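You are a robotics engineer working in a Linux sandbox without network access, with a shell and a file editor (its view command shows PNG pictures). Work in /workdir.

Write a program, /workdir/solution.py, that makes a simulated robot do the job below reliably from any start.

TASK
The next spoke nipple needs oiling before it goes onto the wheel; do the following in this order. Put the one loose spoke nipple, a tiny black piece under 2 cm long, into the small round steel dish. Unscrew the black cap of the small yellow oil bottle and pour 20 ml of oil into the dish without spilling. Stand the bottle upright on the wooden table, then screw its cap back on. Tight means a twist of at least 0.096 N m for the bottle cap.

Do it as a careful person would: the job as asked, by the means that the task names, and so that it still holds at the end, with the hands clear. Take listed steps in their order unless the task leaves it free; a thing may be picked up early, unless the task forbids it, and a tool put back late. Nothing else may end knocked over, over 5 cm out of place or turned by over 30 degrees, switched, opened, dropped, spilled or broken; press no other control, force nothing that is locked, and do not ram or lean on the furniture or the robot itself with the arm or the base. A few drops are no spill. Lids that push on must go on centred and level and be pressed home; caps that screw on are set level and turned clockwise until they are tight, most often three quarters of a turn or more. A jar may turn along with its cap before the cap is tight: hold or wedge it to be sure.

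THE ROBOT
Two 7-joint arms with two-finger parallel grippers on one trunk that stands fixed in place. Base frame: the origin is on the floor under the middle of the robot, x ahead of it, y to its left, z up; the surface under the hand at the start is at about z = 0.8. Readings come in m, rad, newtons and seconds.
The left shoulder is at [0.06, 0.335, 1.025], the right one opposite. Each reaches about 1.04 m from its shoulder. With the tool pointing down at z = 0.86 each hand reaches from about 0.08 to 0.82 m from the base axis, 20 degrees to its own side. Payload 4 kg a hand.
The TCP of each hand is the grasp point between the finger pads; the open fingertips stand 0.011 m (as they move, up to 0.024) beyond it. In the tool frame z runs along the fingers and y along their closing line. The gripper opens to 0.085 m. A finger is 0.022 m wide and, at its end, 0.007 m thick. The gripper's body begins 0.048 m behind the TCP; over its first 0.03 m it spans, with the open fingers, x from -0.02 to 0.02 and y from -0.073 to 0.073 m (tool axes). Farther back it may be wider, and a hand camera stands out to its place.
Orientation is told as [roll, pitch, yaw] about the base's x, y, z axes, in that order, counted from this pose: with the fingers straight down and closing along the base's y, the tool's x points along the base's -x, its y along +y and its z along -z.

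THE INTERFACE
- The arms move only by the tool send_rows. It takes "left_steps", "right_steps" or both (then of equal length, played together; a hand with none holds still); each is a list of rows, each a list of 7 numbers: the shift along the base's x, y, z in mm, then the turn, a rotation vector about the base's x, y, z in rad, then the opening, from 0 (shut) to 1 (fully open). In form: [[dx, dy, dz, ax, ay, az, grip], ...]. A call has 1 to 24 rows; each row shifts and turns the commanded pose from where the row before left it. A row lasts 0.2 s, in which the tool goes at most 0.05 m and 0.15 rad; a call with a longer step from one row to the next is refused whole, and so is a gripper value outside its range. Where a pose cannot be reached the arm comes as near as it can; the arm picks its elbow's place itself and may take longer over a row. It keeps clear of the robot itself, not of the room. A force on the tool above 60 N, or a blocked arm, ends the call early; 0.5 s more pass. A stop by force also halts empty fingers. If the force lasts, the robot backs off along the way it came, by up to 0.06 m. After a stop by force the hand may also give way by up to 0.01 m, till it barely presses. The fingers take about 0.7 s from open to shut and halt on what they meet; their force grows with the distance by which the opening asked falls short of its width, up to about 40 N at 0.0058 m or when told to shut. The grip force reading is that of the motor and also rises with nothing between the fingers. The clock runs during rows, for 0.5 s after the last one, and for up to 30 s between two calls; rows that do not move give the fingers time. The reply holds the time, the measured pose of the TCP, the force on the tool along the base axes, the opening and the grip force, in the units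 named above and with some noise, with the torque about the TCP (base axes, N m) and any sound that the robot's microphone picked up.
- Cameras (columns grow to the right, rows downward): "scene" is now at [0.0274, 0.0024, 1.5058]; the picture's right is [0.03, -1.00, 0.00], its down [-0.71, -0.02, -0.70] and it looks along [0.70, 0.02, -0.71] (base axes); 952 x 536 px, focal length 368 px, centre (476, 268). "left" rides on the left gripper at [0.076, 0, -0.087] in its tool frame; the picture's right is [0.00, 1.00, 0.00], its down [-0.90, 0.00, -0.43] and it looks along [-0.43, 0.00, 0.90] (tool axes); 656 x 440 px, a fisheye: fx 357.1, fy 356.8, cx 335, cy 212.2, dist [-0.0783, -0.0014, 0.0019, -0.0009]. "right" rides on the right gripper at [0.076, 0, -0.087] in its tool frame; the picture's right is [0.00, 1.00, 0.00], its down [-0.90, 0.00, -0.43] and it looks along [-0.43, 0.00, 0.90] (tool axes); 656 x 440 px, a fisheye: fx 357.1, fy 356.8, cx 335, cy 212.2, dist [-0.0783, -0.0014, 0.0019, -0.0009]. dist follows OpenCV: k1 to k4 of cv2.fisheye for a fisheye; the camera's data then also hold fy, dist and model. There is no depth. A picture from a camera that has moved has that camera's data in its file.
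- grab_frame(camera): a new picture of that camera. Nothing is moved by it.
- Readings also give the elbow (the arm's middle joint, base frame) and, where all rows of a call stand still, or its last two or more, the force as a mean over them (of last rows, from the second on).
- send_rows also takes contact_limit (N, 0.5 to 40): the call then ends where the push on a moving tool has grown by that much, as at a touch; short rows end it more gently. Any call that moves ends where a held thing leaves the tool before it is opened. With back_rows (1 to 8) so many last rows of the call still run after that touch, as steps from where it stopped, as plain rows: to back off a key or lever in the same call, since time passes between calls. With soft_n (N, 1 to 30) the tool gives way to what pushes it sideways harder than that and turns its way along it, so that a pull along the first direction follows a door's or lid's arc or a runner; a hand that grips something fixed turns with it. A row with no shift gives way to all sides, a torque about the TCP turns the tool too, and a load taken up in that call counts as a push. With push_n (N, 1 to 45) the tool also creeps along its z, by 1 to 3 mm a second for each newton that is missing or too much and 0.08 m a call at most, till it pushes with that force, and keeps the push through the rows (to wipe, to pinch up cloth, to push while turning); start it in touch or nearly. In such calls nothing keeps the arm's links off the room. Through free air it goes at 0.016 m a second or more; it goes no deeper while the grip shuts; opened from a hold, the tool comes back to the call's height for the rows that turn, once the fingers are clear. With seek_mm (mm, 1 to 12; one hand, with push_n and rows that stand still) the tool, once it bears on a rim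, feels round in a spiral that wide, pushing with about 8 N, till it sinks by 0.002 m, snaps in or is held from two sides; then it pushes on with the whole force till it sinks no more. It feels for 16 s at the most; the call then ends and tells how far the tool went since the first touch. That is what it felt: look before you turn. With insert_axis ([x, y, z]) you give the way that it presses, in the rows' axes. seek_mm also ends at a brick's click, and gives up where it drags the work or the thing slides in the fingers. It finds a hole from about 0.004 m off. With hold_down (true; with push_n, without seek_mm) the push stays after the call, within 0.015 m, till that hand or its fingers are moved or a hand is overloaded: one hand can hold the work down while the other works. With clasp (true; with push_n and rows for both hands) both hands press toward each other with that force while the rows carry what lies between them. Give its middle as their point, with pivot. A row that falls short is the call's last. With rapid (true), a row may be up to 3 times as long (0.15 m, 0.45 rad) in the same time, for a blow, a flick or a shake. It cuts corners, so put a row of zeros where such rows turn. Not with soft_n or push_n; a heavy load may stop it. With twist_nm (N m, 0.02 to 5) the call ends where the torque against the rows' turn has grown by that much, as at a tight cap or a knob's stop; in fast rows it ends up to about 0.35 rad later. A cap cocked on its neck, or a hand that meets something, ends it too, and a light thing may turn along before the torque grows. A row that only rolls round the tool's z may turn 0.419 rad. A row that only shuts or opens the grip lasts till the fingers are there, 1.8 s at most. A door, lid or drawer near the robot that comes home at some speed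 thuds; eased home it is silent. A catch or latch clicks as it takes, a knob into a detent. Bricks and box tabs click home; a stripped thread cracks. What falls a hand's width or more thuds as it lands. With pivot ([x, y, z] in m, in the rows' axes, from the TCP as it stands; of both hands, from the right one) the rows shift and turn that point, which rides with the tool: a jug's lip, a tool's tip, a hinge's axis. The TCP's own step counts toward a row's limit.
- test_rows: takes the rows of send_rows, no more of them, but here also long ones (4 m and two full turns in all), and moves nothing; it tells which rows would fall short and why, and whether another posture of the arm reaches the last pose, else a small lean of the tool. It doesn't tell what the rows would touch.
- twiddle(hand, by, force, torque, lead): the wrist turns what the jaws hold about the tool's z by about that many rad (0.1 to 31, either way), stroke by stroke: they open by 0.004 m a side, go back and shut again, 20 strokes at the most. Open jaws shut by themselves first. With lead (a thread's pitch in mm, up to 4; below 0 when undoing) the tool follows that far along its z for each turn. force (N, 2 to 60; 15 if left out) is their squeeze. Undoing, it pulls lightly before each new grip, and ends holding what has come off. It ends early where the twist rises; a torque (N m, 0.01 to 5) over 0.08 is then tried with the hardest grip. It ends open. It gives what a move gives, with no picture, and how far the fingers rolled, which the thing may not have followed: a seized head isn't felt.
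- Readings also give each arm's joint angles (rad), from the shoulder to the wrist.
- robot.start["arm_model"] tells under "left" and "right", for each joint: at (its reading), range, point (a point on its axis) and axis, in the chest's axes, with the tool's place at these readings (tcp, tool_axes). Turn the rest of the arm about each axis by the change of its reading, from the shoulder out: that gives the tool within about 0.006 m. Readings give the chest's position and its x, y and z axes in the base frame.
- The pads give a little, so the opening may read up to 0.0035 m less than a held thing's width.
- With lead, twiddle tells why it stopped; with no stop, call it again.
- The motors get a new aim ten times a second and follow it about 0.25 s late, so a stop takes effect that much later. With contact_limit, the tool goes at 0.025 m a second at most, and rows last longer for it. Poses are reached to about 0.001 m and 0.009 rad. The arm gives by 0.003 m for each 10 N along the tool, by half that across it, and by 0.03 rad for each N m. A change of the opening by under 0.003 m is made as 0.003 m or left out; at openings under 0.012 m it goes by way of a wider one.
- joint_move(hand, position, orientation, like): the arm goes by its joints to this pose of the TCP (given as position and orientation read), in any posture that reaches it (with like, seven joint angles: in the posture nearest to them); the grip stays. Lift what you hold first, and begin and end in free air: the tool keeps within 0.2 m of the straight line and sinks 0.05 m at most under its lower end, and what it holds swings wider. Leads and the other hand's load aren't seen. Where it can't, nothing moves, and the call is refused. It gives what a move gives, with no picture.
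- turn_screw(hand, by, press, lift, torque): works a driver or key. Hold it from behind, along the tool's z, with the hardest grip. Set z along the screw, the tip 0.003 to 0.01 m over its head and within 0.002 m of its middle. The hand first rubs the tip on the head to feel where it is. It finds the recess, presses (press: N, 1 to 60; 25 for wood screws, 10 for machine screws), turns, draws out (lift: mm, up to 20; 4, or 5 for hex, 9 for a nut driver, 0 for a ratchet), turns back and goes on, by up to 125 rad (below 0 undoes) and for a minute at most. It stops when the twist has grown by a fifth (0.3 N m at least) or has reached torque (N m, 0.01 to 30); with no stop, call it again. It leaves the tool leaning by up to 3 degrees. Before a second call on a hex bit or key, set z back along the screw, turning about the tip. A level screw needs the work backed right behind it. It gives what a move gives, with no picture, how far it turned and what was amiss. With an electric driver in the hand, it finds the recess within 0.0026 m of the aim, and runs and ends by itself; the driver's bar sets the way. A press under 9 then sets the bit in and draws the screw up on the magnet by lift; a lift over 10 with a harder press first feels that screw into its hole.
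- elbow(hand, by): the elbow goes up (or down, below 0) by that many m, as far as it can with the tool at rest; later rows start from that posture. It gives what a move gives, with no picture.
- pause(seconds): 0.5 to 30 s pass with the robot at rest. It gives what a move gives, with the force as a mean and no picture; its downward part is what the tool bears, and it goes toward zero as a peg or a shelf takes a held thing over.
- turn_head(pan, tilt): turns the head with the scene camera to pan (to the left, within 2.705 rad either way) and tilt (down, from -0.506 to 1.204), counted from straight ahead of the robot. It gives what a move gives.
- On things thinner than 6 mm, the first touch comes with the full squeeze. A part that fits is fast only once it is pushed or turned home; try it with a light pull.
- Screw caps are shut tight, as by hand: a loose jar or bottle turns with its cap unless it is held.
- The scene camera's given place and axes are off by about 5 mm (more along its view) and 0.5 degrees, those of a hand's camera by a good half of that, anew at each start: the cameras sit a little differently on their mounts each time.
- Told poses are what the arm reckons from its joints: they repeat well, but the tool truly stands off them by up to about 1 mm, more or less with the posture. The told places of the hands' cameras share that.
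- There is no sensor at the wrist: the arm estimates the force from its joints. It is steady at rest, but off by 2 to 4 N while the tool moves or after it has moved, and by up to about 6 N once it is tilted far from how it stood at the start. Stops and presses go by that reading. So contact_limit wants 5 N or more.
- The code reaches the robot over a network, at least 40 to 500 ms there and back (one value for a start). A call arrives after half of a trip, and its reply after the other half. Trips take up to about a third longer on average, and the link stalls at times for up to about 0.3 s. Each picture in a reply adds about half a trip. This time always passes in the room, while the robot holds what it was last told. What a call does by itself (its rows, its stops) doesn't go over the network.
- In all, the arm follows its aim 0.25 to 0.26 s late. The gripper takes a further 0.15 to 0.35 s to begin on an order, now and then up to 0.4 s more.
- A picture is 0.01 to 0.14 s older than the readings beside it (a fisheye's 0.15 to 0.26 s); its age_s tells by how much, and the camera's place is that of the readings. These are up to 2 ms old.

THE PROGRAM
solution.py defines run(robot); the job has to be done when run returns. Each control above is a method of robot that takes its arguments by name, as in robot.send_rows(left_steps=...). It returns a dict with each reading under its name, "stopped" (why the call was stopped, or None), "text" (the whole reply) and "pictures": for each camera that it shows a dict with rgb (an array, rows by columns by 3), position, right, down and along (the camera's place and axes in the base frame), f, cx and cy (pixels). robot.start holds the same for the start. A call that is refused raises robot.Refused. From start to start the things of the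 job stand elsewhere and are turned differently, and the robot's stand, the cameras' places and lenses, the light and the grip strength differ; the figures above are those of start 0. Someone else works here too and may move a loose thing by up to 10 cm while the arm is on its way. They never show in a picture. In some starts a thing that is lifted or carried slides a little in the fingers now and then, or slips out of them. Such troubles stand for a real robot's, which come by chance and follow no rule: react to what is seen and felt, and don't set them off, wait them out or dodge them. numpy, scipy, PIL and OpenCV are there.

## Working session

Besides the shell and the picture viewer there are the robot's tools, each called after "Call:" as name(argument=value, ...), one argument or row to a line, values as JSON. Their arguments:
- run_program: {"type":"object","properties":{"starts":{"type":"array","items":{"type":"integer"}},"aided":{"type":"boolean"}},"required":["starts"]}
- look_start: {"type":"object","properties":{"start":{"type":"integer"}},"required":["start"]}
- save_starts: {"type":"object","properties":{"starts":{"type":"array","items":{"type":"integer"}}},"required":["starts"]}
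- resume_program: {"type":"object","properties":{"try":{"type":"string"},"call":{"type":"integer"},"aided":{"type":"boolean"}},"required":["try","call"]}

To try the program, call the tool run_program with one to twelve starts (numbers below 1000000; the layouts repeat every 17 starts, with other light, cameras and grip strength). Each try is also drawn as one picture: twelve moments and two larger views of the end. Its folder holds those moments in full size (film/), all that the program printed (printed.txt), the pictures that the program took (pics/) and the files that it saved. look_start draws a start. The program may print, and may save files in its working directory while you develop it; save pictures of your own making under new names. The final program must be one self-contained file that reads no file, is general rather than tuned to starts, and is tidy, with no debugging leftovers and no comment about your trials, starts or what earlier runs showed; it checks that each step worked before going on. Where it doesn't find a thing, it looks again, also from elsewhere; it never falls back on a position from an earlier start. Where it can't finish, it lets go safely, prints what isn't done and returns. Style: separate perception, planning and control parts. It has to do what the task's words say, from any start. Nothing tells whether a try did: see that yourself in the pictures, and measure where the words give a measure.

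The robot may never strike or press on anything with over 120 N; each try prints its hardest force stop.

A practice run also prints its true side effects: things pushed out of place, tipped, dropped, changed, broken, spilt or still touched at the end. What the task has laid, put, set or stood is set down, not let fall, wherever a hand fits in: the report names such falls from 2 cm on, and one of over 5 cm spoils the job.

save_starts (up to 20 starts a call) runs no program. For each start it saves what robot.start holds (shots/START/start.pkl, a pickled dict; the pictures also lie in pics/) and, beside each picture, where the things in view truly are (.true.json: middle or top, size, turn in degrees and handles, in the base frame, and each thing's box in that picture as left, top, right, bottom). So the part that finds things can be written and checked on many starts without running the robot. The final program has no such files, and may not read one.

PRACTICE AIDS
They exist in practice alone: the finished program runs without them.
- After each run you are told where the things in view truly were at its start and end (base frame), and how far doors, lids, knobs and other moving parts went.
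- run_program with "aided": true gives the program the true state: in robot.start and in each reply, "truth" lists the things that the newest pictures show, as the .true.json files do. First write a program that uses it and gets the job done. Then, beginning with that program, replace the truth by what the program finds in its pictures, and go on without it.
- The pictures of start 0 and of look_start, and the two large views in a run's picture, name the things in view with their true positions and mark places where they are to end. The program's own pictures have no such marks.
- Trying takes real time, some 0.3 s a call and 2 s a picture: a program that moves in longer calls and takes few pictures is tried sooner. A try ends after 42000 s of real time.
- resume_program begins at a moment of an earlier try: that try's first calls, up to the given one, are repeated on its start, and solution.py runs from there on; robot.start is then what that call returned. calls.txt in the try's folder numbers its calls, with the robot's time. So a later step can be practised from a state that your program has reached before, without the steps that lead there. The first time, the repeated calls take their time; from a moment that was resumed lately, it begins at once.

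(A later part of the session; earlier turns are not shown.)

View /tmp/a.png

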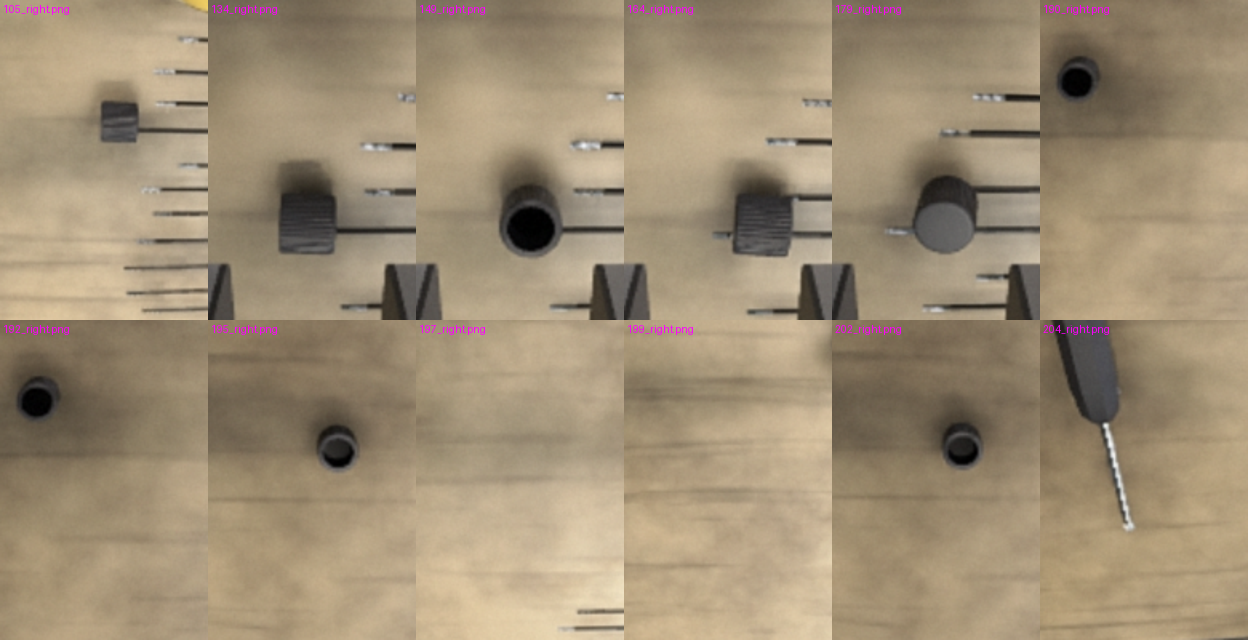

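```bash
cd /workdir/dev; ls; wc -l src/*; cat src/a_head.py src/b_see.py
```

```text
build.py
chk.py
core.py
dbg.py
det.py
e1.py
e2.py
e3.py
e4.py
e5.py
e6.py
ed.py
fing.py
fitbottle.py
fitdish.py
fitdish2.py
g1.py
geo.py
lib0.py
mont.py
n1.py
plot.py
src
src_v1
t2.py
t3.py
t4.py
tc2.py
tcap.py
tdet.py
tset.py
x1.py
x2.py
   92 src/a_head.py
  506 src/b_see.py
  182 src/c_plan.py
  177 src/d_ctl.py
  558 src/e_job.py
 1515 total
"""Oils a spoke nipple: nipple into the dish, cap off, 20 ml of oil in, bottle down, cap on.

The right hand takes the nipple and the cap, and its camera gauges the oil in the dish.
The left hand holds the bottle from the side and pours. Lengths are in m, angles in rad.
"""
from collections import namedtuple

import cv2
import numpy as np
from scipy import ndimage
from scipy.spatial.transform import Rotation

# ======================================================================================
# Sizes and geometry
# ======================================================================================

TABLE = 0.8
WORK_AREA = ((0.22, 0.82), (-0.52, 0.58))

DISH_RADIUS = 0.0415
DISH_RIM = TABLE + 0.0203
DISH_DEPTH = 0.014

BOTTLE_RADIUS = 0.019
NECK_RADIUS = 0.006
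NECK_TOP = 0.0941
CAP_RADIUS = 0.0088
CAP_HEIGHT = 0.016
CAP_TOP = 0.0971

FINGER_REACH = 0.0241
FULL_OPENING = 0.085
SHOULDERS = {"left": np.array([0.06, 0.335, 1.025]), "right": np.array([0.06, -0.335, 1.025])}
WRIST_TO_TCP = 0.31

UP = np.array([0.0, 0.0, 1.0])
TOOL_DOWN = np.diag([-1.0, 1.0, -1.0])

Pose = namedtuple("Pose", "place axes")


class Held(namedtuple("Held", "foot axis")):
    """Foot and axis of a round thing in the fingers, in the tool's axes."""

    @classmethod
    def standing(cls, foot, tool):
        return cls((foot - tool.place) @ tool.axes, UP @ tool.axes)

    def in_base(self, tool):
        return tool.place + tool.axes @ self.foot, tool.axes @ self.axis


class Setback(Exception):
    """Something did not go as planned; the step may be tried again."""


def turn(vector):
    return Rotation.from_rotvec(vector).as_matrix()


def turn_between(before, after):
    return Rotation.from_matrix(after @ before.T).as_rotvec()


def unit(vector):
    return vector / np.linalg.norm(vector, axis=-1, keepdims=True)


def at_height(place, z):
    return np.array([place[0], place[1], z])


def apart(one, other):
    """Distance as seen from above."""
    return np.linalg.norm(np.asarray(one)[..., :2] - np.asarray(other)[..., :2], axis=-1)


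def apart_from_line(point, start, end):
    span = (end - start)[:2]
    share = np.clip((point - start)[:2] @ span / max(span @ span, 1e-12), 0, 1)
    return apart(point, start + share * (end - start))


def circle(middle, radius, count=120):
    angles = np.linspace(0, 2 * np.pi, count, endpoint=False)
    return middle + radius * np.stack([np.cos(angles), np.sin(angles), 0 * angles], -1)


def around(place, reach):
    return tuple((value - reach, value + reach) for value in place[:2])


# ======================================================================================
# Perception: pictures, outlines and maps
# ======================================================================================

GLARE_WARMTH = 0.13

Sighting = namedtuple("Sighting", "place score heading", defaults=(0.0,))
Edge = namedtuple("Edge", "pixels normals image least")


def warmth(rgb):
    """High on wood and oil, about zero on steel."""
    return (rgb[..., 0] - rgb[..., 2]) / (rgb[..., 0] + rgb[..., 2] + 40)


def yellowness(rgb):
    return (rgb[..., :2].min(-1) - rgb[..., 2]) / (rgb[..., :2].mean(-1) + 25)


def sample(image, pixels):
    flat = np.asarray(pixels, np.float32).reshape(-1, 2)
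    count = len(flat)
    flat = np.pad(flat, ((0, -count % 512), (0, 0))).reshape(-1, 512, 2)
    values = cv2.remap(image, flat, None, cv2.INTER_LINEAR, borderMode=cv2.BORDER_REPLICATE)
    channels = image.shape[2:]
    return values.reshape(-1, *channels)[:count].reshape(*np.shape(pixels)[:-1], *channels)


class Camera:
    """Projection for one picture; `mount` corrects its told place and axes (shift, turn)."""

    def __init__(self, picture, mount=np.zeros(6)):
        axes = np.column_stack([picture["right"], picture["down"], picture["along"]])
        self.place = np.asarray(picture["position"], float) + axes @ mount[:3]
        self.axes = axes @ turn(mount[3:])
        self.focal = np.array([picture["f"], picture.get("fy", picture["f"])])
        self.centre = np.array([picture["cx"], picture["cy"]])
        self.size = np.array(picture["rgb"].shape[1::-1])
        self.fisheye = picture.get("model") == "fisheye"
        self.distortion = picture["dist"] if self.fisheye else ()

    def _bend(self, angle):
        return 1 + sum(k * angle ** (2 * i + 2) for i, k in enumerate(self.distortion))

    def project(self, points):
        local = (np.asarray(points, float) - self.place) @ self.axes
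        if not self.fisheye:
            return self.centre + self.focal * local[..., :2] / np.maximum(local[..., 2:], 1e-6)
        radial = np.linalg.norm(local[..., :2], axis=-1, keepdims=True) + 1e-12
        angle = np.minimum(np.arctan2(radial, local[..., 2:]), 1.5)
        return self.centre + self.focal * local[..., :2] * angle * self._bend(angle) / radial

    def rays(self, pixels):
        flat = (np.asarray(pixels, float) - self.centre) / self.focal
        if not self.fisheye:
            return unit(np.concatenate([flat, np.ones_like(flat[..., :1])], -1)) @ self.axes.T
        radial = np.linalg.norm(flat, axis=-1, keepdims=True) + 1e-12
        angle = radial
        for _ in range(8):
            angle = radial / self._bend(angle)
        return np.concatenate([flat * np.sin(angle) / radial, np.cos(angle)], -1) @ self.axes.T

    def on_plane(self, pixels, z):
        rays = self.rays(pixels)
        return self.place + rays * (z - self.place[2]) / np.minimum(rays[..., 2:], -1e-3)

    def shows(self, pixels):
        inside = ((pixels >= 2) & (pixels <= self.size - 3)).all(-1)
        if self.fisheye:
            inside &= np.linalg.norm(pixels - self.centre, axis=-1) < 0.93 * self.focal[0]
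        return inside

    def edge(self, points, inward, image, least):
        """A stretch of outline; `image` falls from its points towards `inward`, `least` a pixel."""
        pixels = self.project(points)
        normals = unit(np.gradient(pixels, axis=0)[:, ::-1] * [1, -1] + 1e-12)
        normals *= np.where(((pixels - self.project(inward)) * normals).sum(1) < 0, -1, 1)[:, None]
        return Edge(pixels, normals, image, np.where(self.shows(pixels), least, np.inf))


class View(Camera):
    """A picture, with the grey images in which outlines stand out; wide glare counts as wood."""

    def __init__(self, picture, mount=np.zeros(6)):
        super().__init__(picture, mount)
        self.rgb = picture["rgb"].astype(np.float32)
        self.light = np.sqrt(self.rgb[..., :2].mean(-1))
        glare = ndimage.binary_opening(self.rgb[..., :2].min(-1) > 240, iterations=3)
        self.warm = 10 * np.where(glare, np.maximum(warmth(self.rgb), GLARE_WARMTH), warmth(self.rgb))
        self.pale = -10 * yellowness(self.rgb)


def find_edges(edge, reach):
    """Along each normal: where the image rises most steeply (in px), and whether enough."""
    offsets = np.arange(-reach - 1.5, reach + 1.6, 0.25)
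    along = (edge.normals[:, ::-1] * [1, -1])[:, None]
    spots = edge.pixels[:, None] + offsets[:, None] * edge.normals[:, None]
    profile = sum(sample(edge.image, spots + k * along) for k in (-1, 0, 1)) / 3
    slope = 4 * ndimage.gaussian_filter1d(profile, 3.0, axis=1, order=1, mode="nearest")[:, 5:-5]
    best = np.clip(slope.argmax(1), 1, slope.shape[1] - 2)
    low, peak, high = (slope[np.arange(len(best)), best + k] for k in (-1, 0, 1))
    fraction = np.clip(0.5 * (high - low) / np.maximum(2 * peak - low - high, 1e-9), -0.5, 0.5)
    return offsets[5:-5][best] + 0.25 * fraction, (peak >= low) & (peak >= high) & (peak > edge.least)


def best_slide(edges, reach):
    """The shift in the picture, up to `reach` px, that lays the whole outline on most contrast."""
    steps = np.linspace(-reach, reach, 2 * int(reach / 1.5) + 1)
    shifts = np.stack(np.meshgrid(steps, steps), -1).reshape(-1, 1, 2)
    contrast = 0.0
    for pixels, normals, image, least in edges:
        rise = sample(image, pixels + shifts + 2 * normals) - sample(image, pixels + shifts - 2 * normals)
        contrast = contrast + np.clip(rise / (6 * least), -0.5, 1).sum(1)
    return shifts[np.argmax(contrast), 0]


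def fit_outline(outline, start, spread, slide=0, reaches=(5, 3, 2)):
    """Fits the parameters of `outline` (which gives a list of Edges) to its picture.

    `spread` is how far each is expected to lie from `start`. Returns the parameters and the
    share of the outline that lies on an edge of the picture.
    """
    start, spread = np.asarray(start, float), np.asarray(spread, float)
    now = start
    for stage, reach in enumerate(((slide,) if slide else ()) + reaches):
        edges = outline(now)
        pixels = np.concatenate([edge.pixels for edge in edges])
        normals = np.concatenate([edge.normals for edge in edges])
        if slide and stage == 0:
            offsets, found = normals @ best_slide(edges, slide), np.ones(len(pixels), bool)
        else:
            offsets, found = map(np.concatenate, zip(*(find_edges(edge, reach) for edge in edges)))
        moved = [np.concatenate([edge.pixels for edge in outline(now + step)])
                 for step in np.diag(0.02 * spread)]
        slopes = ((np.array(moved) - pixels) * normals).sum(-1).T / 0.02
        change = np.zeros(len(now))
        for width in np.array([4, 3, 2, 1.5, 1, 1, 1]) * max(0.5, reach / 4):
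            weight = found / (1 + ((offsets - slopes @ change) / width) ** 2) ** 2
            stiffness = slopes.T @ (slopes * weight[:, None]) + np.eye(len(now))
            change = np.linalg.solve(stiffness, slopes.T @ (weight * offsets) - (now - start) / spread)
        now = now + change * spread
    return now, float(np.mean(found & (np.abs(offsets - slopes @ change) < reach / 2)))


class Map:
    """A picture laid flat on a level plane; rows run along x and columns along y."""

    def __init__(self, view, z, step, area=WORK_AREA):
        self.step = step
        x, y = (np.arange(low, high, step) for low, high in area)
        self.points = np.stack(np.broadcast_arrays(x[:, None], y, z), -1)
        pixels = view.project(self.points)
        self.seen = view.shows(pixels)
        self.light = sample(view.light, pixels) ** 2
        self.warmth = sample(view.warm, pixels) / 10
        self.wood = max(np.percentile(self.warmth[self.seen], 75), 0.05) if self.seen.any() else 1.0

    def ring(self, inner, outer):
        reach = int(outer / self.step)
        radius = np.hypot(*np.mgrid[-reach:reach + 1, -reach:reach + 1]) * self.step
        return (radius >= inner) & (radius <= outer)

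    def mean(self, image, inner, outer):
        """The mean over a ring round each point; beyond the map the image counts as 1."""
        ring = self.ring(inner, outer).astype(np.float32)
        rest = 1 - image.astype(np.float32)
        return 1 - cv2.filter2D(rest, -1, ring / ring.sum(), borderType=cv2.BORDER_CONSTANT)

    def darkness(self, reach):
        """How much darker each point is than its surroundings, from 0 to 1."""
        ground = cv2.medianBlur(self.light.astype(np.uint8), 2 * int(reach / self.step) + 1)
        return np.where(self.seen, 1 - (self.light + 5) / (ground + 5.0), 0)

    def peaks(self, response, least):
        """The places and heights of the four highest peaks of a response."""
        tops = np.argwhere((response == ndimage.maximum_filter(response, int(0.05 / self.step))) & (response > least))
        return sorted(((self.points[i, j], response[i, j]) for i, j in tops), key=lambda peak: -peak[1])[:4]

    def not_wood(self, darkness):
        return (darkness > 0.2) | (self.warmth < 0.45 * self.wood) | ~self.seen


# ======================================================================================
# Perception: the hand cameras' mounts and the things of the job
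# ======================================================================================

PAD_EDGES = (((0.010, 0.0445, 0.0093), (0.010, 0.0485, 0.0093), 8),
             ((0.007, 0.0427, 0.011), (-0.007, 0.0427, 0.011), 16),
             ((-0.011, 0.04285, 0.004), (-0.011, 0.04285, -0.02), 20),
             ((0.011, 0.0492, 0.007), (0.011, 0.0492, 0.002), 6))


def measure_mount(picture, tool):
    """How a hand camera sits on its mount, from where it sees the fully open finger pads."""
    light = np.sqrt(picture["rgb"].astype(np.float32).mean(-1))

    def outline(mount):
        camera = Camera(picture, mount)
        return [camera.edge(tool.place + (np.linspace(*line) * [1, side, 1]) @ tool.axes.T,
                            tool.place + tool.axes @ [0.004, side * 0.046, -0.005], light, 0.5)
                for side in (-1, 1) for line in PAD_EDGES]

    fits = [fit_outline(outline, [0, 0, depth, 0, 0, 0], [0.003] * 3 + [0.004] * 3, slide=21)
            for depth in (0.0, -0.005, 0.005)]
    return max(fits, key=lambda fit: fit[1])


def dark_spots(view, z, area, length, width, lone):
    """Sightings of dark things of about this length and width at height z; if `lone`, with bare wood round them."""
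    flat = Map(view, z, 0.001, area)
    darkness = flat.darkness(max(0.012, 2.5 * width))
    clutter = flat.mean(flat.not_wood(darkness) & lone, 0.7 * length + 0.005, 0.7 * length + 0.018)
    solid = ndimage.grey_opening(darkness, footprint=flat.ring(0, 0.3 * width))
    labels, _ = ndimage.label(solid > 0.25)
    sightings = []
    for label, box in enumerate(ndimage.find_objects(labels), 1):
        peak = solid[box][labels[box] == label].max()
        points = flat.points[box][(labels[box] == label) & (solid[box] > 0.55 * peak)]
        if len(points) < 12:
            continue
        spread, axes = np.linalg.eigh(np.cov(points[:, :2].T))
        misfit = (np.sqrt(12 * np.abs(spread)) - [width, length]) / [0.002 + 0.12 * width, 0.32 * length]
        lonely = np.exp(-clutter[tuple((side.start + side.stop) // 2 for side in box)] / 0.05)
        score = np.exp(-misfit @ misfit / 2) * min(peak / 0.6, 1) ** 2 * (0.2 + 0.8 * lonely)
        sightings.append(Sighting(points.mean(0), score, np.arctan2(axes[1, 1], axes[0, 1])))
    return sorted((s for s in sightings if s.score > 0.05), key=lambda s: -s.score)


def see_nipple(view, area=WORK_AREA, lone=True):
    return dark_spots(view, TABLE + 0.003, area, length=0.0165, width=0.005, lone=lone)


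def shows_nipple_in_dish(view, rim):
    spots = dark_spots(view, rim[2] - 0.01, around(rim, 0.06), length=0.0165, width=0.005, lone=False)
    dbg("in dish", spots[:3]) #DBG
    return any(apart(spot.place, rim) < 0.032 and spot.score > 0.2 for spot in spots)


def fit_dish(view, guess, slide=0):
    """The middle of the dish's rim, from its outline against the wood."""
    def outline(middle):
        return [view.edge(circle(middle, DISH_RADIUS), middle, view.warm, 0.12)]

    guess = at_height(guess, DISH_RIM)
    reach = np.clip(0.002 * view.focal[0] / np.linalg.norm(view.place - guess), 2, 5)
    middle, share = fit_outline(outline, guess, [0.006, 0.006, 0.0003], slide, (reach + 3, reach + 1, reach))
    return Sighting(middle, share)


def see_dish(view, area=WORK_AREA):
    """Sightings of a ring of grey wall, as wide as the dish, with wood outside and a bright floor inside."""
    flat = Map(view, DISH_RIM - 0.003, 0.002, area)
    steel = ndimage.uniform_filter(np.clip(1.4 - 1.6 * flat.warmth / flat.wood, 0, 1), 2)
    steel[~flat.seen] = 0.5
    response = 0.0
    for way in circle(np.zeros(3), 1 / flat.step, 24)[:, :2]:
        inside, outside = (ndimage.shift(steel, -radius * way, order=0, cval=0.5) for radius in (0.036, 0.049))
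        response = response + np.clip(2 * (inside - outside), 0, 1) / 24
    sightings = []
    for place, height in flat.peaks(ndimage.gaussian_filter(response, 1), 0.25):
        fit = fit_dish(view, place, slide=6)
        wall = sample(view.rgb, view.project(circle(fit.place - 0.003 * UP, DISH_RADIUS - 0.005)))
        floor = sample(view.rgb, view.project(circle(fit.place - DISH_DEPTH * UP, 0.018)))
        grey = abs(np.median(warmth(wall)) - 0.2 * flat.wood) < 0.13
        if grey and np.median(floor[:, :2]) > 0.3 * np.median(flat.light[flat.seen]):
            sightings.append(Sighting(fit.place, fit.score * min(height / 0.5, 1)))
    return sorted(sightings, key=lambda s: -s.score)


class Round:
    """Points on a body of revolution; angles count from the side that faces the camera."""

    def __init__(self, camera, foot, axis):
        self.foot, self.axis = foot, axis
        self.height = (camera.place - foot) @ axis
        outward = camera.place - foot - self.height * axis
        self.distance = np.linalg.norm(outward)
        self.front = outward / self.distance
        self.side = np.cross(axis, self.front)

    def at(self, radius, height, angle):
        radius, height, angle = (np.asarray(value, float)[..., None]
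                                 for value in np.broadcast_arrays(radius, height, angle))
        return self.foot + height * self.axis + radius * (np.cos(angle) * self.front + np.sin(angle) * self.side)

    def flank(self, lower, upper, count, side):
        """The silhouette of the cone between two (radius, height) pairs."""
        radius, height = np.linspace(lower, upper, count).T
        taper = (lower[0] - upper[0]) / (upper[1] - lower[1])
        cosine = (radius - taper * (self.height - height)) / self.distance
        return self.at(radius, height, side * np.arccos(np.clip(cosine, -0.95, 0.95)))


def bottle_outline(view, foot, axis, capped, elevation, cap_top=CAP_TOP):
    """Label, shoulder, collar and cap or neck, as far as they show from this elevation."""
    body, arc = Round(view, foot, axis), np.linspace(-1, 1, 24)
    collar = arc * (1.2 if elevation > 0.3 else 0.6)
    radius, top, image, least = ((CAP_RADIUS, cap_top, view.light, 0.5) if capped
                                 else (NECK_RADIUS, NECK_TOP, view.pale, 0.25))
    edges = [view.edge(body.at(BOTTLE_RADIUS, 0.0557, 1.1 * arc), body.at(0, 0.07, 1.1 * arc), view.pale, 0.4),
             view.edge(body.at(0.0087, 0.0766, collar), body.at(0.0077, 0.0776, collar), view.light, 0.5)]
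    if elevation < 0.9:
        edges.append(view.edge(body.at(BOTTLE_RADIUS, 0.0103, 0.8 * arc),
                               body.at(BOTTLE_RADIUS, 0.007, 0.8 * arc), view.pale, 0.4))
    if elevation > 0.2:
        edges.append(view.edge(body.at(radius - 0.0003, top, np.pi + 1.1 * arc), body.at(0, 0.088, 0), image, least))
    for side in (-1, 1):
        edges.append(view.edge(body.flank((BOTTLE_RADIUS, 0.056), (BOTTLE_RADIUS, 0.059), 5, side),
                               body.at(0, 0.058, 0), view.pale, 0.25))
        edges.append(view.edge(body.flank((radius, 0.084), (radius, top - 0.003), 10, side),
                               body.at(0, 0.088, 0), image, least))
        if elevation < 0.75:
            edges.append(view.edge(body.flank((0.0153, 0.063), (0.0071, 0.072), 10, side),
                                   body.at(0, 0.063, 0), view.pale, 0.25))
    return edges


def elevation_over(view, foot, axis):
    return np.arcsin(unit(view.place - foot - 0.06 * axis) @ axis)


def fit_standing_bottle(view, guess, capped, doubt=0.003):
    """The foot of the bottle that stands within `doubt` of the guess."""
    guess = at_height(guess, TABLE)
    elevation = elevation_over(view, guess, UP)
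    slide = min(doubt * view.focal[0] / np.linalg.norm(view.place - guess - 0.07 * UP), 24)
    foot, share = fit_outline(lambda foot: bottle_outline(view, foot, UP, capped, elevation),
                              guess, [0.008, 0.008, 0.0004], max(slide, 3))
    return Sighting(foot, share)


def measure_cap_top(view, foot):
    """How high the cap's top is over the foot of the standing bottle."""
    elevation = elevation_over(view, foot, UP)
    fits = [fit_outline(lambda p: bottle_outline(view, p[:3], UP, True, elevation, p[3]),
                        [*foot, CAP_TOP + lift], [0.003, 0.003, 0.0004, 0.003])
            for lift in (0.0, 0.002, 0.004, 0.007, 0.010)]
    return max(fits, key=lambda fit: fit[1])[0][3]


def fit_held_bottle(view, tool, held, capped):
    """Follows the bottle, which may have slid or swung between the pads; also gives the fit's score."""
    elevation = elevation_over(view, *held.in_base(tool))
    middle = held.foot + 0.042 * held.axis

    def changed(change):
        axis = turn([0, *change[3:]]) @ held.axis
        return Held(middle + change[:3] - 0.042 * axis, axis)

    fits = [fit_outline(lambda change: bottle_outline(view, *changed(change).in_base(tool), capped, elevation),
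                        [0, 0, 0, swing, 0], [0.004, 0.001, 0.004, 0.1, 0.02], slide=24)
            for swing in (0.0, -0.15, 0.15)]
    change, share = max(fits, key=lambda fit: fit[1] - 0.2 * abs(fit[0][3]))
    return changed(change), share


def cap_outline(view, foot, axis):
    """The silhouette of the cap, which is dark against the wood."""
    cap, arc = Round(view, foot, axis), np.linspace(-1.1, 1.1, 18)
    lines = [cap.at(CAP_RADIUS - 0.0003, 0, arc + np.pi * (cap.height < 0)),
             cap.at(CAP_RADIUS - 0.0003, CAP_HEIGHT, arc + np.pi * (cap.height > CAP_HEIGHT))]
    lines += [cap.flank((CAP_RADIUS, 0.002), (CAP_RADIUS, CAP_HEIGHT - 0.002), 12, side) for side in (-1, 1)]
    return [view.edge(line, cap.at(0, CAP_HEIGHT / 2, 0), view.light, 0.5) for line in lines]


def fit_held_cap(view, tool, held):
    """Follows the cap, which may have slid between the pads, by its two ends and the edge of its lit top."""
    def outline(shift):
        foot, axis = Held(held.foot + shift, held.axis).in_base(tool)
        cap = Round(view, foot, axis)
        top_edge = cap.at(CAP_RADIUS - 0.0003, CAP_HEIGHT, np.linspace(-1.1, 1.1, 18))
        return cap_outline(view, foot, axis)[:2] + [view.edge(top_edge, cap.at(0, 0, 0), view.light, 0.3)]

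    fits = [fit_outline(outline, [0, 0, slid], [0.001, 0.0004, 0.002], slide=9) for slid in (0.0, 0.004, 0.009)]
    shift, share = max(fits, key=lambda fit: fit[1] - 20 * np.linalg.norm(fit[0]))
    return Held(held.foot + shift, held.axis), share


def fit_loose_cap(view, guess):
    """The middle of the cap on the table and the heading of its axis, which is None if it stands on end."""
    def outline(p):
        axis = turn(p[3] * UP)[:, 0] if len(p) > 3 else UP
        return cap_outline(view, p[:3] - CAP_HEIGHT / 2 * axis, axis)

    starts = [guess] + [[*guess, heading] for heading in np.arange(6) * np.pi / 6]
    fits = [fit_outline(outline, start, [0.003, 0.003, 0.001, 0.2][:len(start)], slide=12) for start in starts]
    dbg("capfits", np.array([f[1] for f in fits])) #DBG
    best, share = max(fits, key=lambda fit: fit[1])
    return Sighting(best[:3], share, best[3] if len(best) > 3 else None)


def see_cap(view, area=WORK_AREA):
    flat = Map(view, TABLE + CAP_HEIGHT / 2, 0.002, area)
    darkness = np.where(flat.seen, np.clip(flat.darkness(0.04), 0, 0.5), 0.5)
    response = flat.mean(darkness, 0, 0.010) - 2 * flat.mean(darkness, 0.020, 0.028)
    return sorted((fit_loose_cap(view, place) for place, _ in flat.peaks(response, 0.15)), key=lambda s: -s.score)


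def shows_cap_upright(view, cap):
    """Whether the cap stands on its open end: its shut end is evenly lit, while the open one is a dark hole."""
    middle, edge = (np.median(sample(view.light, view.project(circle(cap.place + CAP_HEIGHT / 2 * UP, radius))))
                    for radius in (0.003, 0.0075))
    dbg("top", middle, edge) #DBG
    return cap.heading is None and middle > 0.7 * edge


def shows_cap_on_bottle(view, foot):
    return fit_standing_bottle(view, foot, True).score > fit_standing_bottle(view, foot, False).score


def yellow_patches(view, z, area):
    """Where patches as large as the bottle's shoulder, and yellower than the wood, lie at height z."""
    yellow = ndimage.gaussian_filter(-0.1 * view.pale, 1.0)
    wood = np.percentile(yellow, 75)
    places = []
    for excess in (0.2, 0.13, 0.07):
        labels, _ = ndimage.label((yellow > wood + excess) & (view.light > 7))
        for label, box in enumerate(ndimage.find_objects(labels), 1):
            pixels = np.argwhere(labels[box] == label)[:, ::-1] + [box[1].start, box[0].start]
            place = view.on_plane(pixels.mean(0), z)
            size = len(pixels) * (np.linalg.norm(place - view.place) / view.focal[0]) ** 2
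            inside = all(low < value < high for value, (low, high) in zip(place, area))
            if inside and 1.5e-4 < size < 2e-3 and all(apart(place, known) > 0.006 for known in places):
                places.append(place)
    return places[:10]


def see_bottle(view, area=WORK_AREA, capped=True):
    sightings = []
    fits = [fit_standing_bottle(view, place, capped, doubt=0.012) for place in yellow_patches(view, TABLE + 0.063, area)]
    for fit in sorted(fits, key=lambda s: -s.score):
        if fit.score > 0.25 and all(apart(fit.place, known.place) > 0.04 for known in sightings):
            sightings.append(fit)
    return sightings


def agree(sightings):
    """Merges sightings of the same place from several pictures, the best supported first."""
    merged = []
    for sighting in sorted(sightings, key=lambda s: -s.score):
        near = [i for i, known in enumerate(merged) if apart(known.place, sighting.place) < 0.025]
        if near:
            merged[near[0]] = merged[near[0]]._replace(score=merged[near[0]].score + sighting.score)
        else:
            merged.append(sighting)
    return sorted(merged, key=lambda s: -s.score)


def bare_wood(view):
    """Places on the table, 1 cm apart, with nothing but wood around them."""
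    flat = Map(view, TABLE, 0.002)
    free = flat.mean(flat.not_wood(flat.darkness(0.015)), 0, 0.04) < 0.01
    return flat.points[::5, ::5][free[::5, ::5]]


# ======================================================================================
# Perception: the oil in the dish
# ======================================================================================

class Gauge:
    """Reads the oil in the dish (ml) by comparing pictures with one of the dry dish from the same side."""

    DEPTHS = np.arange(0.002, 0.0115, 0.0001)
    WALL = np.array([circle(-depth * UP, 0.0395 - 0.75 * depth, 180) for depth in DEPTHS])
    FLOOR = np.concatenate([circle(-DISH_DEPTH * UP, 0.026 * np.sqrt(share), 60)
                            for share in np.linspace(0.03, 1, 16)])
    BY_YELLOW = ((0.3, 0.6, 0.87, 1.5), (3.0, 12.2, 20.0, 38.0))
    BY_DEPTH = ((0.002, 0.0055, 0.0105), (36.0, 20.0, 0.0))

    def __init__(self, view, rim):
        self.dry_wall = self.brightness(view, rim + self.WALL)
        self.dry_floor = self.brightness(view, rim + self.FLOOR)

    @staticmethod
    def brightness(view, points):
        return np.log(sample(view.rgb, view.project(points)) + 4)

    @staticmethod
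    def clear(view, points, balls):
        """Which points are in the picture and not behind one of the (middle, radius) balls."""
        clear = view.shows(view.project(points))
        for middle, radius in balls:
            clear &= np.linalg.norm(np.cross(unit(points - view.place), middle - view.place), axis=-1) > radius
        return clear

    def by_colour(self, view, rim, balls):
        """From how much blue the oil takes out of the floor's colour; it reads low while oil runs in."""
        loss = (self.dry_floor - self.brightness(view, rim + self.FLOOR))[self.clear(view, rim + self.FLOOR, balls)]
        yellow = loss[:, 2] - loss[:, 1]
        self.info = (np.mean(yellow > 0.15), np.median(yellow)) #DBG
        if np.median(yellow) < self.BY_YELLOW[0][0]:
            return self.BY_YELLOW[1][0] * np.mean(yellow > 0.15)
        return np.interp(np.median(yellow), *self.BY_YELLOW)

    def by_level(self, view, rim, balls):
        """From how far under the rim the wall turns dark; it reads true only when the oil is at rest."""
        loss = (self.dry_wall - self.brightness(view, rim + self.WALL))[..., ::2].sum(-1)
        darkening = ndimage.gaussian_filter(loss, (4, 2), order=(1, 0), mode=("nearest", "wrap"))
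        top, bottom = view.project(rim + self.WALL[[0, -1]])
        spans = np.linalg.norm(top - bottom, axis=-1)
        usable = self.clear(view, rim + self.WALL[::15], balls).all(0) & (spans > 0.45 * spans.max())
        depth = self.DEPTHS[np.median(darkening[:, usable], axis=1).argmax()]
        self.info += (depth * 1000, usable.sum()) #DBG
        return np.interp(depth, *self.BY_DEPTH)
```

```bash
cd /workdir/dev; cat src/c_plan.py src/d_ctl.py
```

```text
# ======================================================================================
# Planning
# ======================================================================================

SIDE_LEAN = np.radians(75)
SIDE_GRIP_HEIGHT = TABLE + 0.042
LOW_HEIGHT = TABLE + 0.07
CLEAR_HEIGHT = TABLE + 0.16
CAP_IN_HAND = Held(np.array([0.0, 0.0, CAP_HEIGHT + 0.009]), -UP)
STAND_BY_HEIGHT = TABLE + 0.18
PARKED = {"left": np.array([0.42, 0.42, 1.08]), "right": np.array([0.42, -0.33, 1.08])}
PARKED_JOINTS = {"left": [-0.2, 0.2, 0.0, 1.55, 0.0, 1.4, 2.55], "right": [0.0, 0.2, 0.0, 1.55, 0.0, 1.4, 2.6]}
LOOKOUTS = {"left": ((0.45, 0.30), (0.40, 0.10), (0.60, 0.20), (0.36, 0.42)),
            "right": ((0.45, -0.20), (0.40, 0.0), (0.60, -0.10), (0.42, -0.36))}


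def facing(yaw, lean=0.0):
    """Tool axes: fingers down, turned by `yaw`, then leaning towards the camera's side."""
    return turn(yaw * UP) @ turn([0, lean, 0]) @ TOOL_DOWN


def wrist_reach(hand, pose):
    return np.linalg.norm(pose.place - WRIST_TO_TCP * pose.axes[:, 2] - SHOULDERS[hand])


def within_reach(hand, place):
    return apart(place, SHOULDERS[hand]) < 0.79


def greatest_yaw(place):
    """How far to the left the right wrist can turn over this place."""
    outward = place - SHOULDERS["right"]
    return np.arctan2(outward[1], outward[0]) + 0.05


def from_above(place, yaw=0.0, hand="right"):
    """Fingers down at a place, leaning outward only as far as the arm's length demands."""
    yaw = min(yaw, greatest_yaw(place)) if hand == "right" else yaw + 0.6
    hinge = np.cross(unit(at_height(place - SHOULDERS[hand], 0)), UP)
    for lean in np.arange(0, 0.8, 0.04):
        pose = Pose(place, turn(lean * hinge) @ facing(yaw))
        if wrist_reach(hand, pose) < 0.70:
            break
    return pose


def parked(hand):
    return Pose(PARKED[hand], facing(0.8 if hand == "left" else -0.5))


def tips_at(place, yaw=0.0):
    """The pose from above that puts the nearly shut fingertips of the right hand at a place."""
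    axes = from_above(place + FINGER_REACH * UP, yaw).axes
    return Pose(place - FINGER_REACH * axes[:, 2], axes)


def raised(pose, by):
    return Pose(pose.place + by * UP, pose.axes)


def pinch_yaw(thing, dish):
    """A yaw at which the fingers close across a lying thing and miss the dish."""
    limit = greatest_yaw(thing.place)
    yaws = [limit - (limit - thing.heading - slant) % np.pi for slant in (0, 0.4, -0.4, 0.8, -0.8, np.pi / 2)]

    def room(yaw):
        tips = [thing.place + facing(yaw) @ [x, y, 0] for x in (-0.011, 0.011) for y in (-0.022, 0.022)]
        return min(apart(tips, dish).min() - DISH_RADIUS, 0.003)

    return max(yaws, key=room)


def tipping_yaw(cap, last_yaw):
    """A yaw at which the fingers close across the cap, so that it goes on end over end the same way."""
    if last_yaw is None:
        last_yaw = greatest_yaw(cap.place) - np.pi
    if cap.heading is None:
        return last_yaw
    return last_yaw + (cap.heading - last_yaw + np.pi / 2) % np.pi - np.pi / 2


def tipping_poses(cap, yaw):
    """Two poses of the right hand round the cap on the table, far enough apart to tip it over."""
    return [Pose(cap.place - axes @ [-0.005, 0, 0.018], axes) for axes in (facing(yaw, 0.78), facing(yaw, -0.4))]


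def from_the_side(foot, yaw, back=0.0, up=0.0):
    """The left hand round the bottle that stands at `foot`, or `back` from there along its fingers."""
    axes = facing(yaw, SIDE_LEAN)
    return Pose(at_height(foot, SIDE_GRIP_HEIGHT + up) - (0.004 + back) * axes[:, 2], axes)


def side_yaw(foot, dish=None):
    """The yaw from which the left hand gets at a place with most ease, and how awkward it is."""
    def awkwardness(yaw):
        behind = from_the_side(foot, yaw, back=0.08)
        near, far = wrist_reach("left", from_the_side(foot, yaw)), wrist_reach("left", behind)
        cost = (yaw - np.pi / 2) ** 2 + (max(0.36 - near, 0) / 0.06) ** 2 + (max(far - 0.66, 0) / 0.04) ** 2
        if dish is not None:
            cost += (max(0.10 - apart_from_line(dish, foot, from_the_side(foot, yaw, back=0.17).place), 0) / 0.06) ** 2
        return cost

    yaw = min(np.radians(np.arange(45, 151, 5)), key=awkwardness)
    return yaw, awkwardness(yaw)


def work_spot(bottle, dish, free, keep_off):
    """Where both hands can work on the bottle: where it stands, else on bare wood near the dish.

    `keep_off` lists (place, distance) pairs.
    """
    def suits(place, margin):
        return ((apart(place, SHOULDERS["right"]) < 0.63 - margin)
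                & np.all([apart(place, thing) > room + 2 * margin for thing, room in keep_off], axis=0))

    if suits(bottle, 0.0):
        return bottle
    free = free[suits(free, 0.015)]
    if not len(free):
        raise Setback("there is no free place for the bottle")
    way = apart(free, bottle) + 0.5 * apart(free, dish)
    nearest = np.argsort(way)[:300:4]
    return free[min(nearest, key=lambda i: way[i] + 0.2 * side_yaw(free[i], dish)[1])]


def upright(held, axes, foot):
    """The pose near `axes` in which a held thing stands level with its foot at a place."""
    axes = turn(np.cross(axes @ held.axis, UP)) @ axes
    axes = turn(np.cross(axes @ held.axis, UP)) @ axes
    return Pose(foot - axes @ held.foot, axes)


def past_the_dish(start, end, dish):
    """Places to go through from start to end, so that nothing is carried over the dish."""
    if apart_from_line(dish, start, end) > 0.07 or min(apart(start, dish), apart(end, dish)) < 0.08:
        return [end]
    aside = unit(np.cross(at_height(end - start, 0), UP))
    ways = [at_height(dish + side * 0.09 * aside, end[2]) for side in (-1, 1)]
    return [max(ways, key=lambda way: -abs(way[0] - 0.47)), end]


class Pouring:
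    """Poses of the left hand that tip the bottle about its lip, with the lip over the dish."""

    LIP_HEIGHT = TABLE + 0.058
    FINGERS = np.array([[x, y, z] for x in (-0.011, 0.011) for y in (-0.034, 0.034) for z in (-0.02, 0.022)])

    def __init__(self, dish):
        self.dish = dish
        self.yaw = side_yaw(dish + [-0.04, 0, 0])[0]
        self.axes = turn((self.yaw - np.pi / 2) * UP)
        self.lookout = from_above(at_height(dish, TABLE + 0.075) + self.axes @ [0.046, -0.10, 0], self.yaw - np.pi / 2)

    def beside(self, held):
        """The bottle upright, next to the dish and out of the view into it."""
        foot = at_height(self.dish, DISH_RIM + 0.02) + self.axes @ [-0.035, 0.058, 0]
        return upright(held, facing(self.yaw, SIDE_LEAN), foot)

    def pose(self, held, roll):
        axes = facing(self.yaw, SIDE_LEAN) @ turn([0, 0, -roll])
        foot, axis = axes @ held.foot, axes @ held.axis
        lip = foot + NECK_TOP * axis - NECK_RADIUS * np.sin(roll) * np.cross(axis, unit(np.cross(UP, axis) + 1e-9))
        belly = min(foot[2], foot[2] + 0.059 * axis[2]) - BOTTLE_RADIUS * np.linalg.norm(axis[:2])
        lowest = min(belly, (self.FINGERS @ axes.T)[:, 2].min())
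        height = max(self.LIP_HEIGHT, DISH_RIM + 0.009 + lip[2] - lowest)
        return Pose(at_height(self.dish, height) + self.axes @ [-0.006, 0, 0] - lip, axes)


def further_roll(roll, missing):
    """How much further to tip for the missing ml; a degree gives less once the bottle's foot runs dry."""
    ml_a_degree = np.interp(np.degrees(roll), (99, 105, 115), (2.4, 1.3, 0.7))
    return np.radians(np.clip(missing / ml_a_degree, 0.4, 3.0))


def bottle_and_fingers(tool, held):
    """Balls (middle, radius) that enclose the held bottle and the fingers round it."""
    foot, axis = held.in_base(tool)
    sections = ((0.015, 0.025), (0.035, 0.023), (0.055, 0.022), (0.068, 0.014), (0.077, 0.011), (0.089, 0.010))
    return ([(foot + height * axis, radius) for height, radius in sections]
            + [(tool.place + tool.axes @ [0, y, z], 0.018) for y in (-0.027, 0.027) for z in (0.012, -0.01, -0.03)])


# ======================================================================================
# Control
# ======================================================================================

ROW_TIME = 0.2
ROWS_A_CALL = 24
WRIST_AT_EASE = 1.5


def eased_rows(shift, twist, speed, rate):
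    """Steps (mm, rad) that add up to a move and begin and end gently."""
    rows = max(np.linalg.norm(shift) / speed, np.linalg.norm(twist) / rate) / ROW_TIME
    count = 1
    while True:
        weights = np.minimum(np.minimum(np.arange(count) + 1, count - np.arange(count)) / 3, 1)
        if weights.sum() >= rows:
            return np.outer(weights / weights.sum(), [*(1000 * shift), *twist])
        count += 1


class Rig:
    """The robot and its newest readings."""

    def __init__(self, robot):
        self.robot = robot
        self.readings = dict(robot.start)

    def call(self, control, **arguments):
        try:
            reply = getattr(self.robot, control)(**arguments)
        except self.robot.Refused as refusal:
            raise Setback(f"{control} was refused: {refusal}") from refusal
        self.readings.update(reply)
        dbg_call(self, control, arguments, reply) #DBG
        return reply

    def picture(self, camera):
        return self.call("grab_frame", camera=camera)["pictures"][camera]


class Hand:
    """One arm with its gripper and its camera."""

    def __init__(self, rig, name, thinnest_load):
        self.rig, self.name, self.thinnest_load = rig, name, thinnest_load
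        self.opening = 1.0
        self.mount, self.mount_score = np.zeros(6), 0.0
        self.newest_view = None

    def reading(self, what):
        return self.rig.readings[f"{self.name}_{what}"]

    @property
    def pose(self):
        axes = Rotation.from_euler("xyz", self.reading("orientation")).as_matrix() @ TOOL_DOWN
        return Pose(np.array(self.reading("position")), axes)

    @property
    def holding(self):
        return self.opening == 0 and self.reading("grip_width") > self.thinnest_load

    def view(self, picture):
        """A picture of this hand's camera; with the fingers open it also refines the camera's mount."""
        if self.mount_score < 0.95 and self.reading("grip_width") > FULL_OPENING - 0.0005:
            mount, score = measure_mount(picture, self.pose)
            if score > self.mount_score:
                self.mount, self.mount_score = mount, score
                dbg("mount", self.name, mount * 1000, score) #DBG
        self.newest_view = View(picture, self.mount)
        return self.newest_view

    def look(self):
        return self.view(self.rig.picture(self.name))

    def send(self, steps, **options):
        rows = [[*map(float, step), self.opening] for step in steps]
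        return self.rig.call("send_rows", **{f"{self.name}_steps": rows}, **options)

    def twist_to(self, before, after):
        """The turn between two orientations, the long way round where the wrist's stop is in the short one."""
        twist = turn_between(before, after)
        roll = twist @ before[:, 2] * (1 if self.name == "left" else -1)
        if abs(roll) > 1.8 and abs(self.reading("joint angles")[6] + roll - WRIST_AT_EASE) > np.pi:
            return twist - 2 * np.pi * unit(twist)
        return twist

    def play(self, steps, goal, tolerance):
        for first in range(0, len(steps), ROWS_A_CALL):
            stopped = self.send(steps[first:first + ROWS_A_CALL])["stopped"]
            if stopped:
                raise Setback(f"the {self.name} hand was {stopped}")
        if np.linalg.norm(self.pose.place - goal.place) > tolerance:
            raise Setback(f"the {self.name} hand fell short of its place")

    def move(self, *poses, speed=0.2, rate=0.7, opening=None):
        """Goes through the poses in straight lines."""
        self.opening = self.opening if opening is None else opening
        steps = [eased_rows(after.place - before.place, self.twist_to(before.axes, after.axes), speed, rate)
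                 for before, after in zip((self.pose, *poses), poses)]
        self.play(np.concatenate(steps), poses[-1], 0.03)

    def follow(self, poses):
        """Goes through poses that lie close together, one in each row."""
        self.play([[*(1000 * (after.place - before.place)), *turn_between(before.axes, after.axes)]
                   for before, after in zip((self.pose, *poses), poses)], poses[-1], 0.008)

    def settle(self, pose):
        """Goes to a pose nearby and takes out what is left of the error."""
        for _ in range(3):
            self.move(pose, speed=0.06, rate=0.4)
            if np.linalg.norm(self.pose.place - pose.place) < 0.0006:
                return

    def rise(self, height=CLEAR_HEIGHT, **options):
        """Goes straight up to a height, unless it is there already."""
        if self.pose.place[2] < height - 0.005:
            self.move(raised(self.pose, height - self.pose.place[2]), **options)

    def take_posture(self, pose, joint_angles):
        """Goes to a pose high in the air, with the joints near these angles."""
        orientation = Rotation.from_matrix(pose.axes @ TOOL_DOWN).as_euler("xyz")
        self.rig.call("joint_move", hand=self.name, position=pose.place.tolist(),
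                      orientation=orientation.tolist(), like=joint_angles)
        dbg("posture", self.name, np.round(self.reading("joint angles"), 2), self.pose.place) #DBG

    def unwind(self):
        """Rolls the wrist back to where it has room to turn both ways."""
        roll = (WRIST_AT_EASE - self.reading("joint angles")[6]) * (1 if self.name == "left" else -1)
        if abs(roll) > 1.0:
            self.play(eased_rows(np.zeros(3), roll * self.pose.axes[:, 2], 1.0, 1.5), self.pose, 0.01)

    def feel_down(self, lowest, expected):
        """Lowers the TCP till it touches, at about the expected height or under it; tells whether it did."""
        for _ in range(3):
            way = self.pose.place[2] - lowest
            count = int(np.clip(way / 0.002, 1, ROWS_A_CALL))
            if not self.send([[0, 0, -1000 * way / count, 0, 0, 0]] * count, contact_limit=5.5)["stopped"]:
                return False
            if self.pose.place[2] < expected + 0.003:
                break
        return True

    def is_held_back(self):
        """Pulls lightly upward; if that meets resistance, it goes back down."""
        start = self.pose
        stopped = self.send([[0, 0, 1.5, 0, 0, 0]] * 8, contact_limit=8)["stopped"]
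        dbg("pull", stopped, self.pose.place[2] - start.place[2]) #DBG
        if stopped and self.holding:
            self.move(start, speed=0.03)
        return bool(stopped) and self.holding

    def pinch(self, grasp, clearance):
        """Feels for the table with the open fingertips, backs off a little and shuts them."""
        self.settle(raised(grasp, 0.008))
        if not self.feel_down(grasp.place[2] - 0.008, grasp.place[2]):
            raise Setback("the fingers did not meet the table")
        self.move(raised(self.pose, clearance))
        opening = self.opening
        if not self.thinnest_load < self.grip(0.0) < 0.021:
            self.grip(opening)
            raise Setback("the fingers missed what they were to pinch")

    def grip(self, opening):
        """Opens or shuts the fingers and gives their width."""
        self.opening = opening
        self.send([[0] * 6])
        return self.reading("grip_width")

    def twiddle(self, by, **options):
        """Turns what lies between the fingers; gives how far they rolled and why they stopped."""
        text = self.rig.call("twiddle", hand=self.name, by=by, **options)["text"]
        told = dict(line.split(": ", 1) for line in text.splitlines() if ": " in line)
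        why = told.get("stopped", "")
        self.opening = 0.0 if "still held" in why else min(self.reading("grip_width") / FULL_OPENING, 1.0)
        return float(told.get("fingers rolled", 0)), why
```

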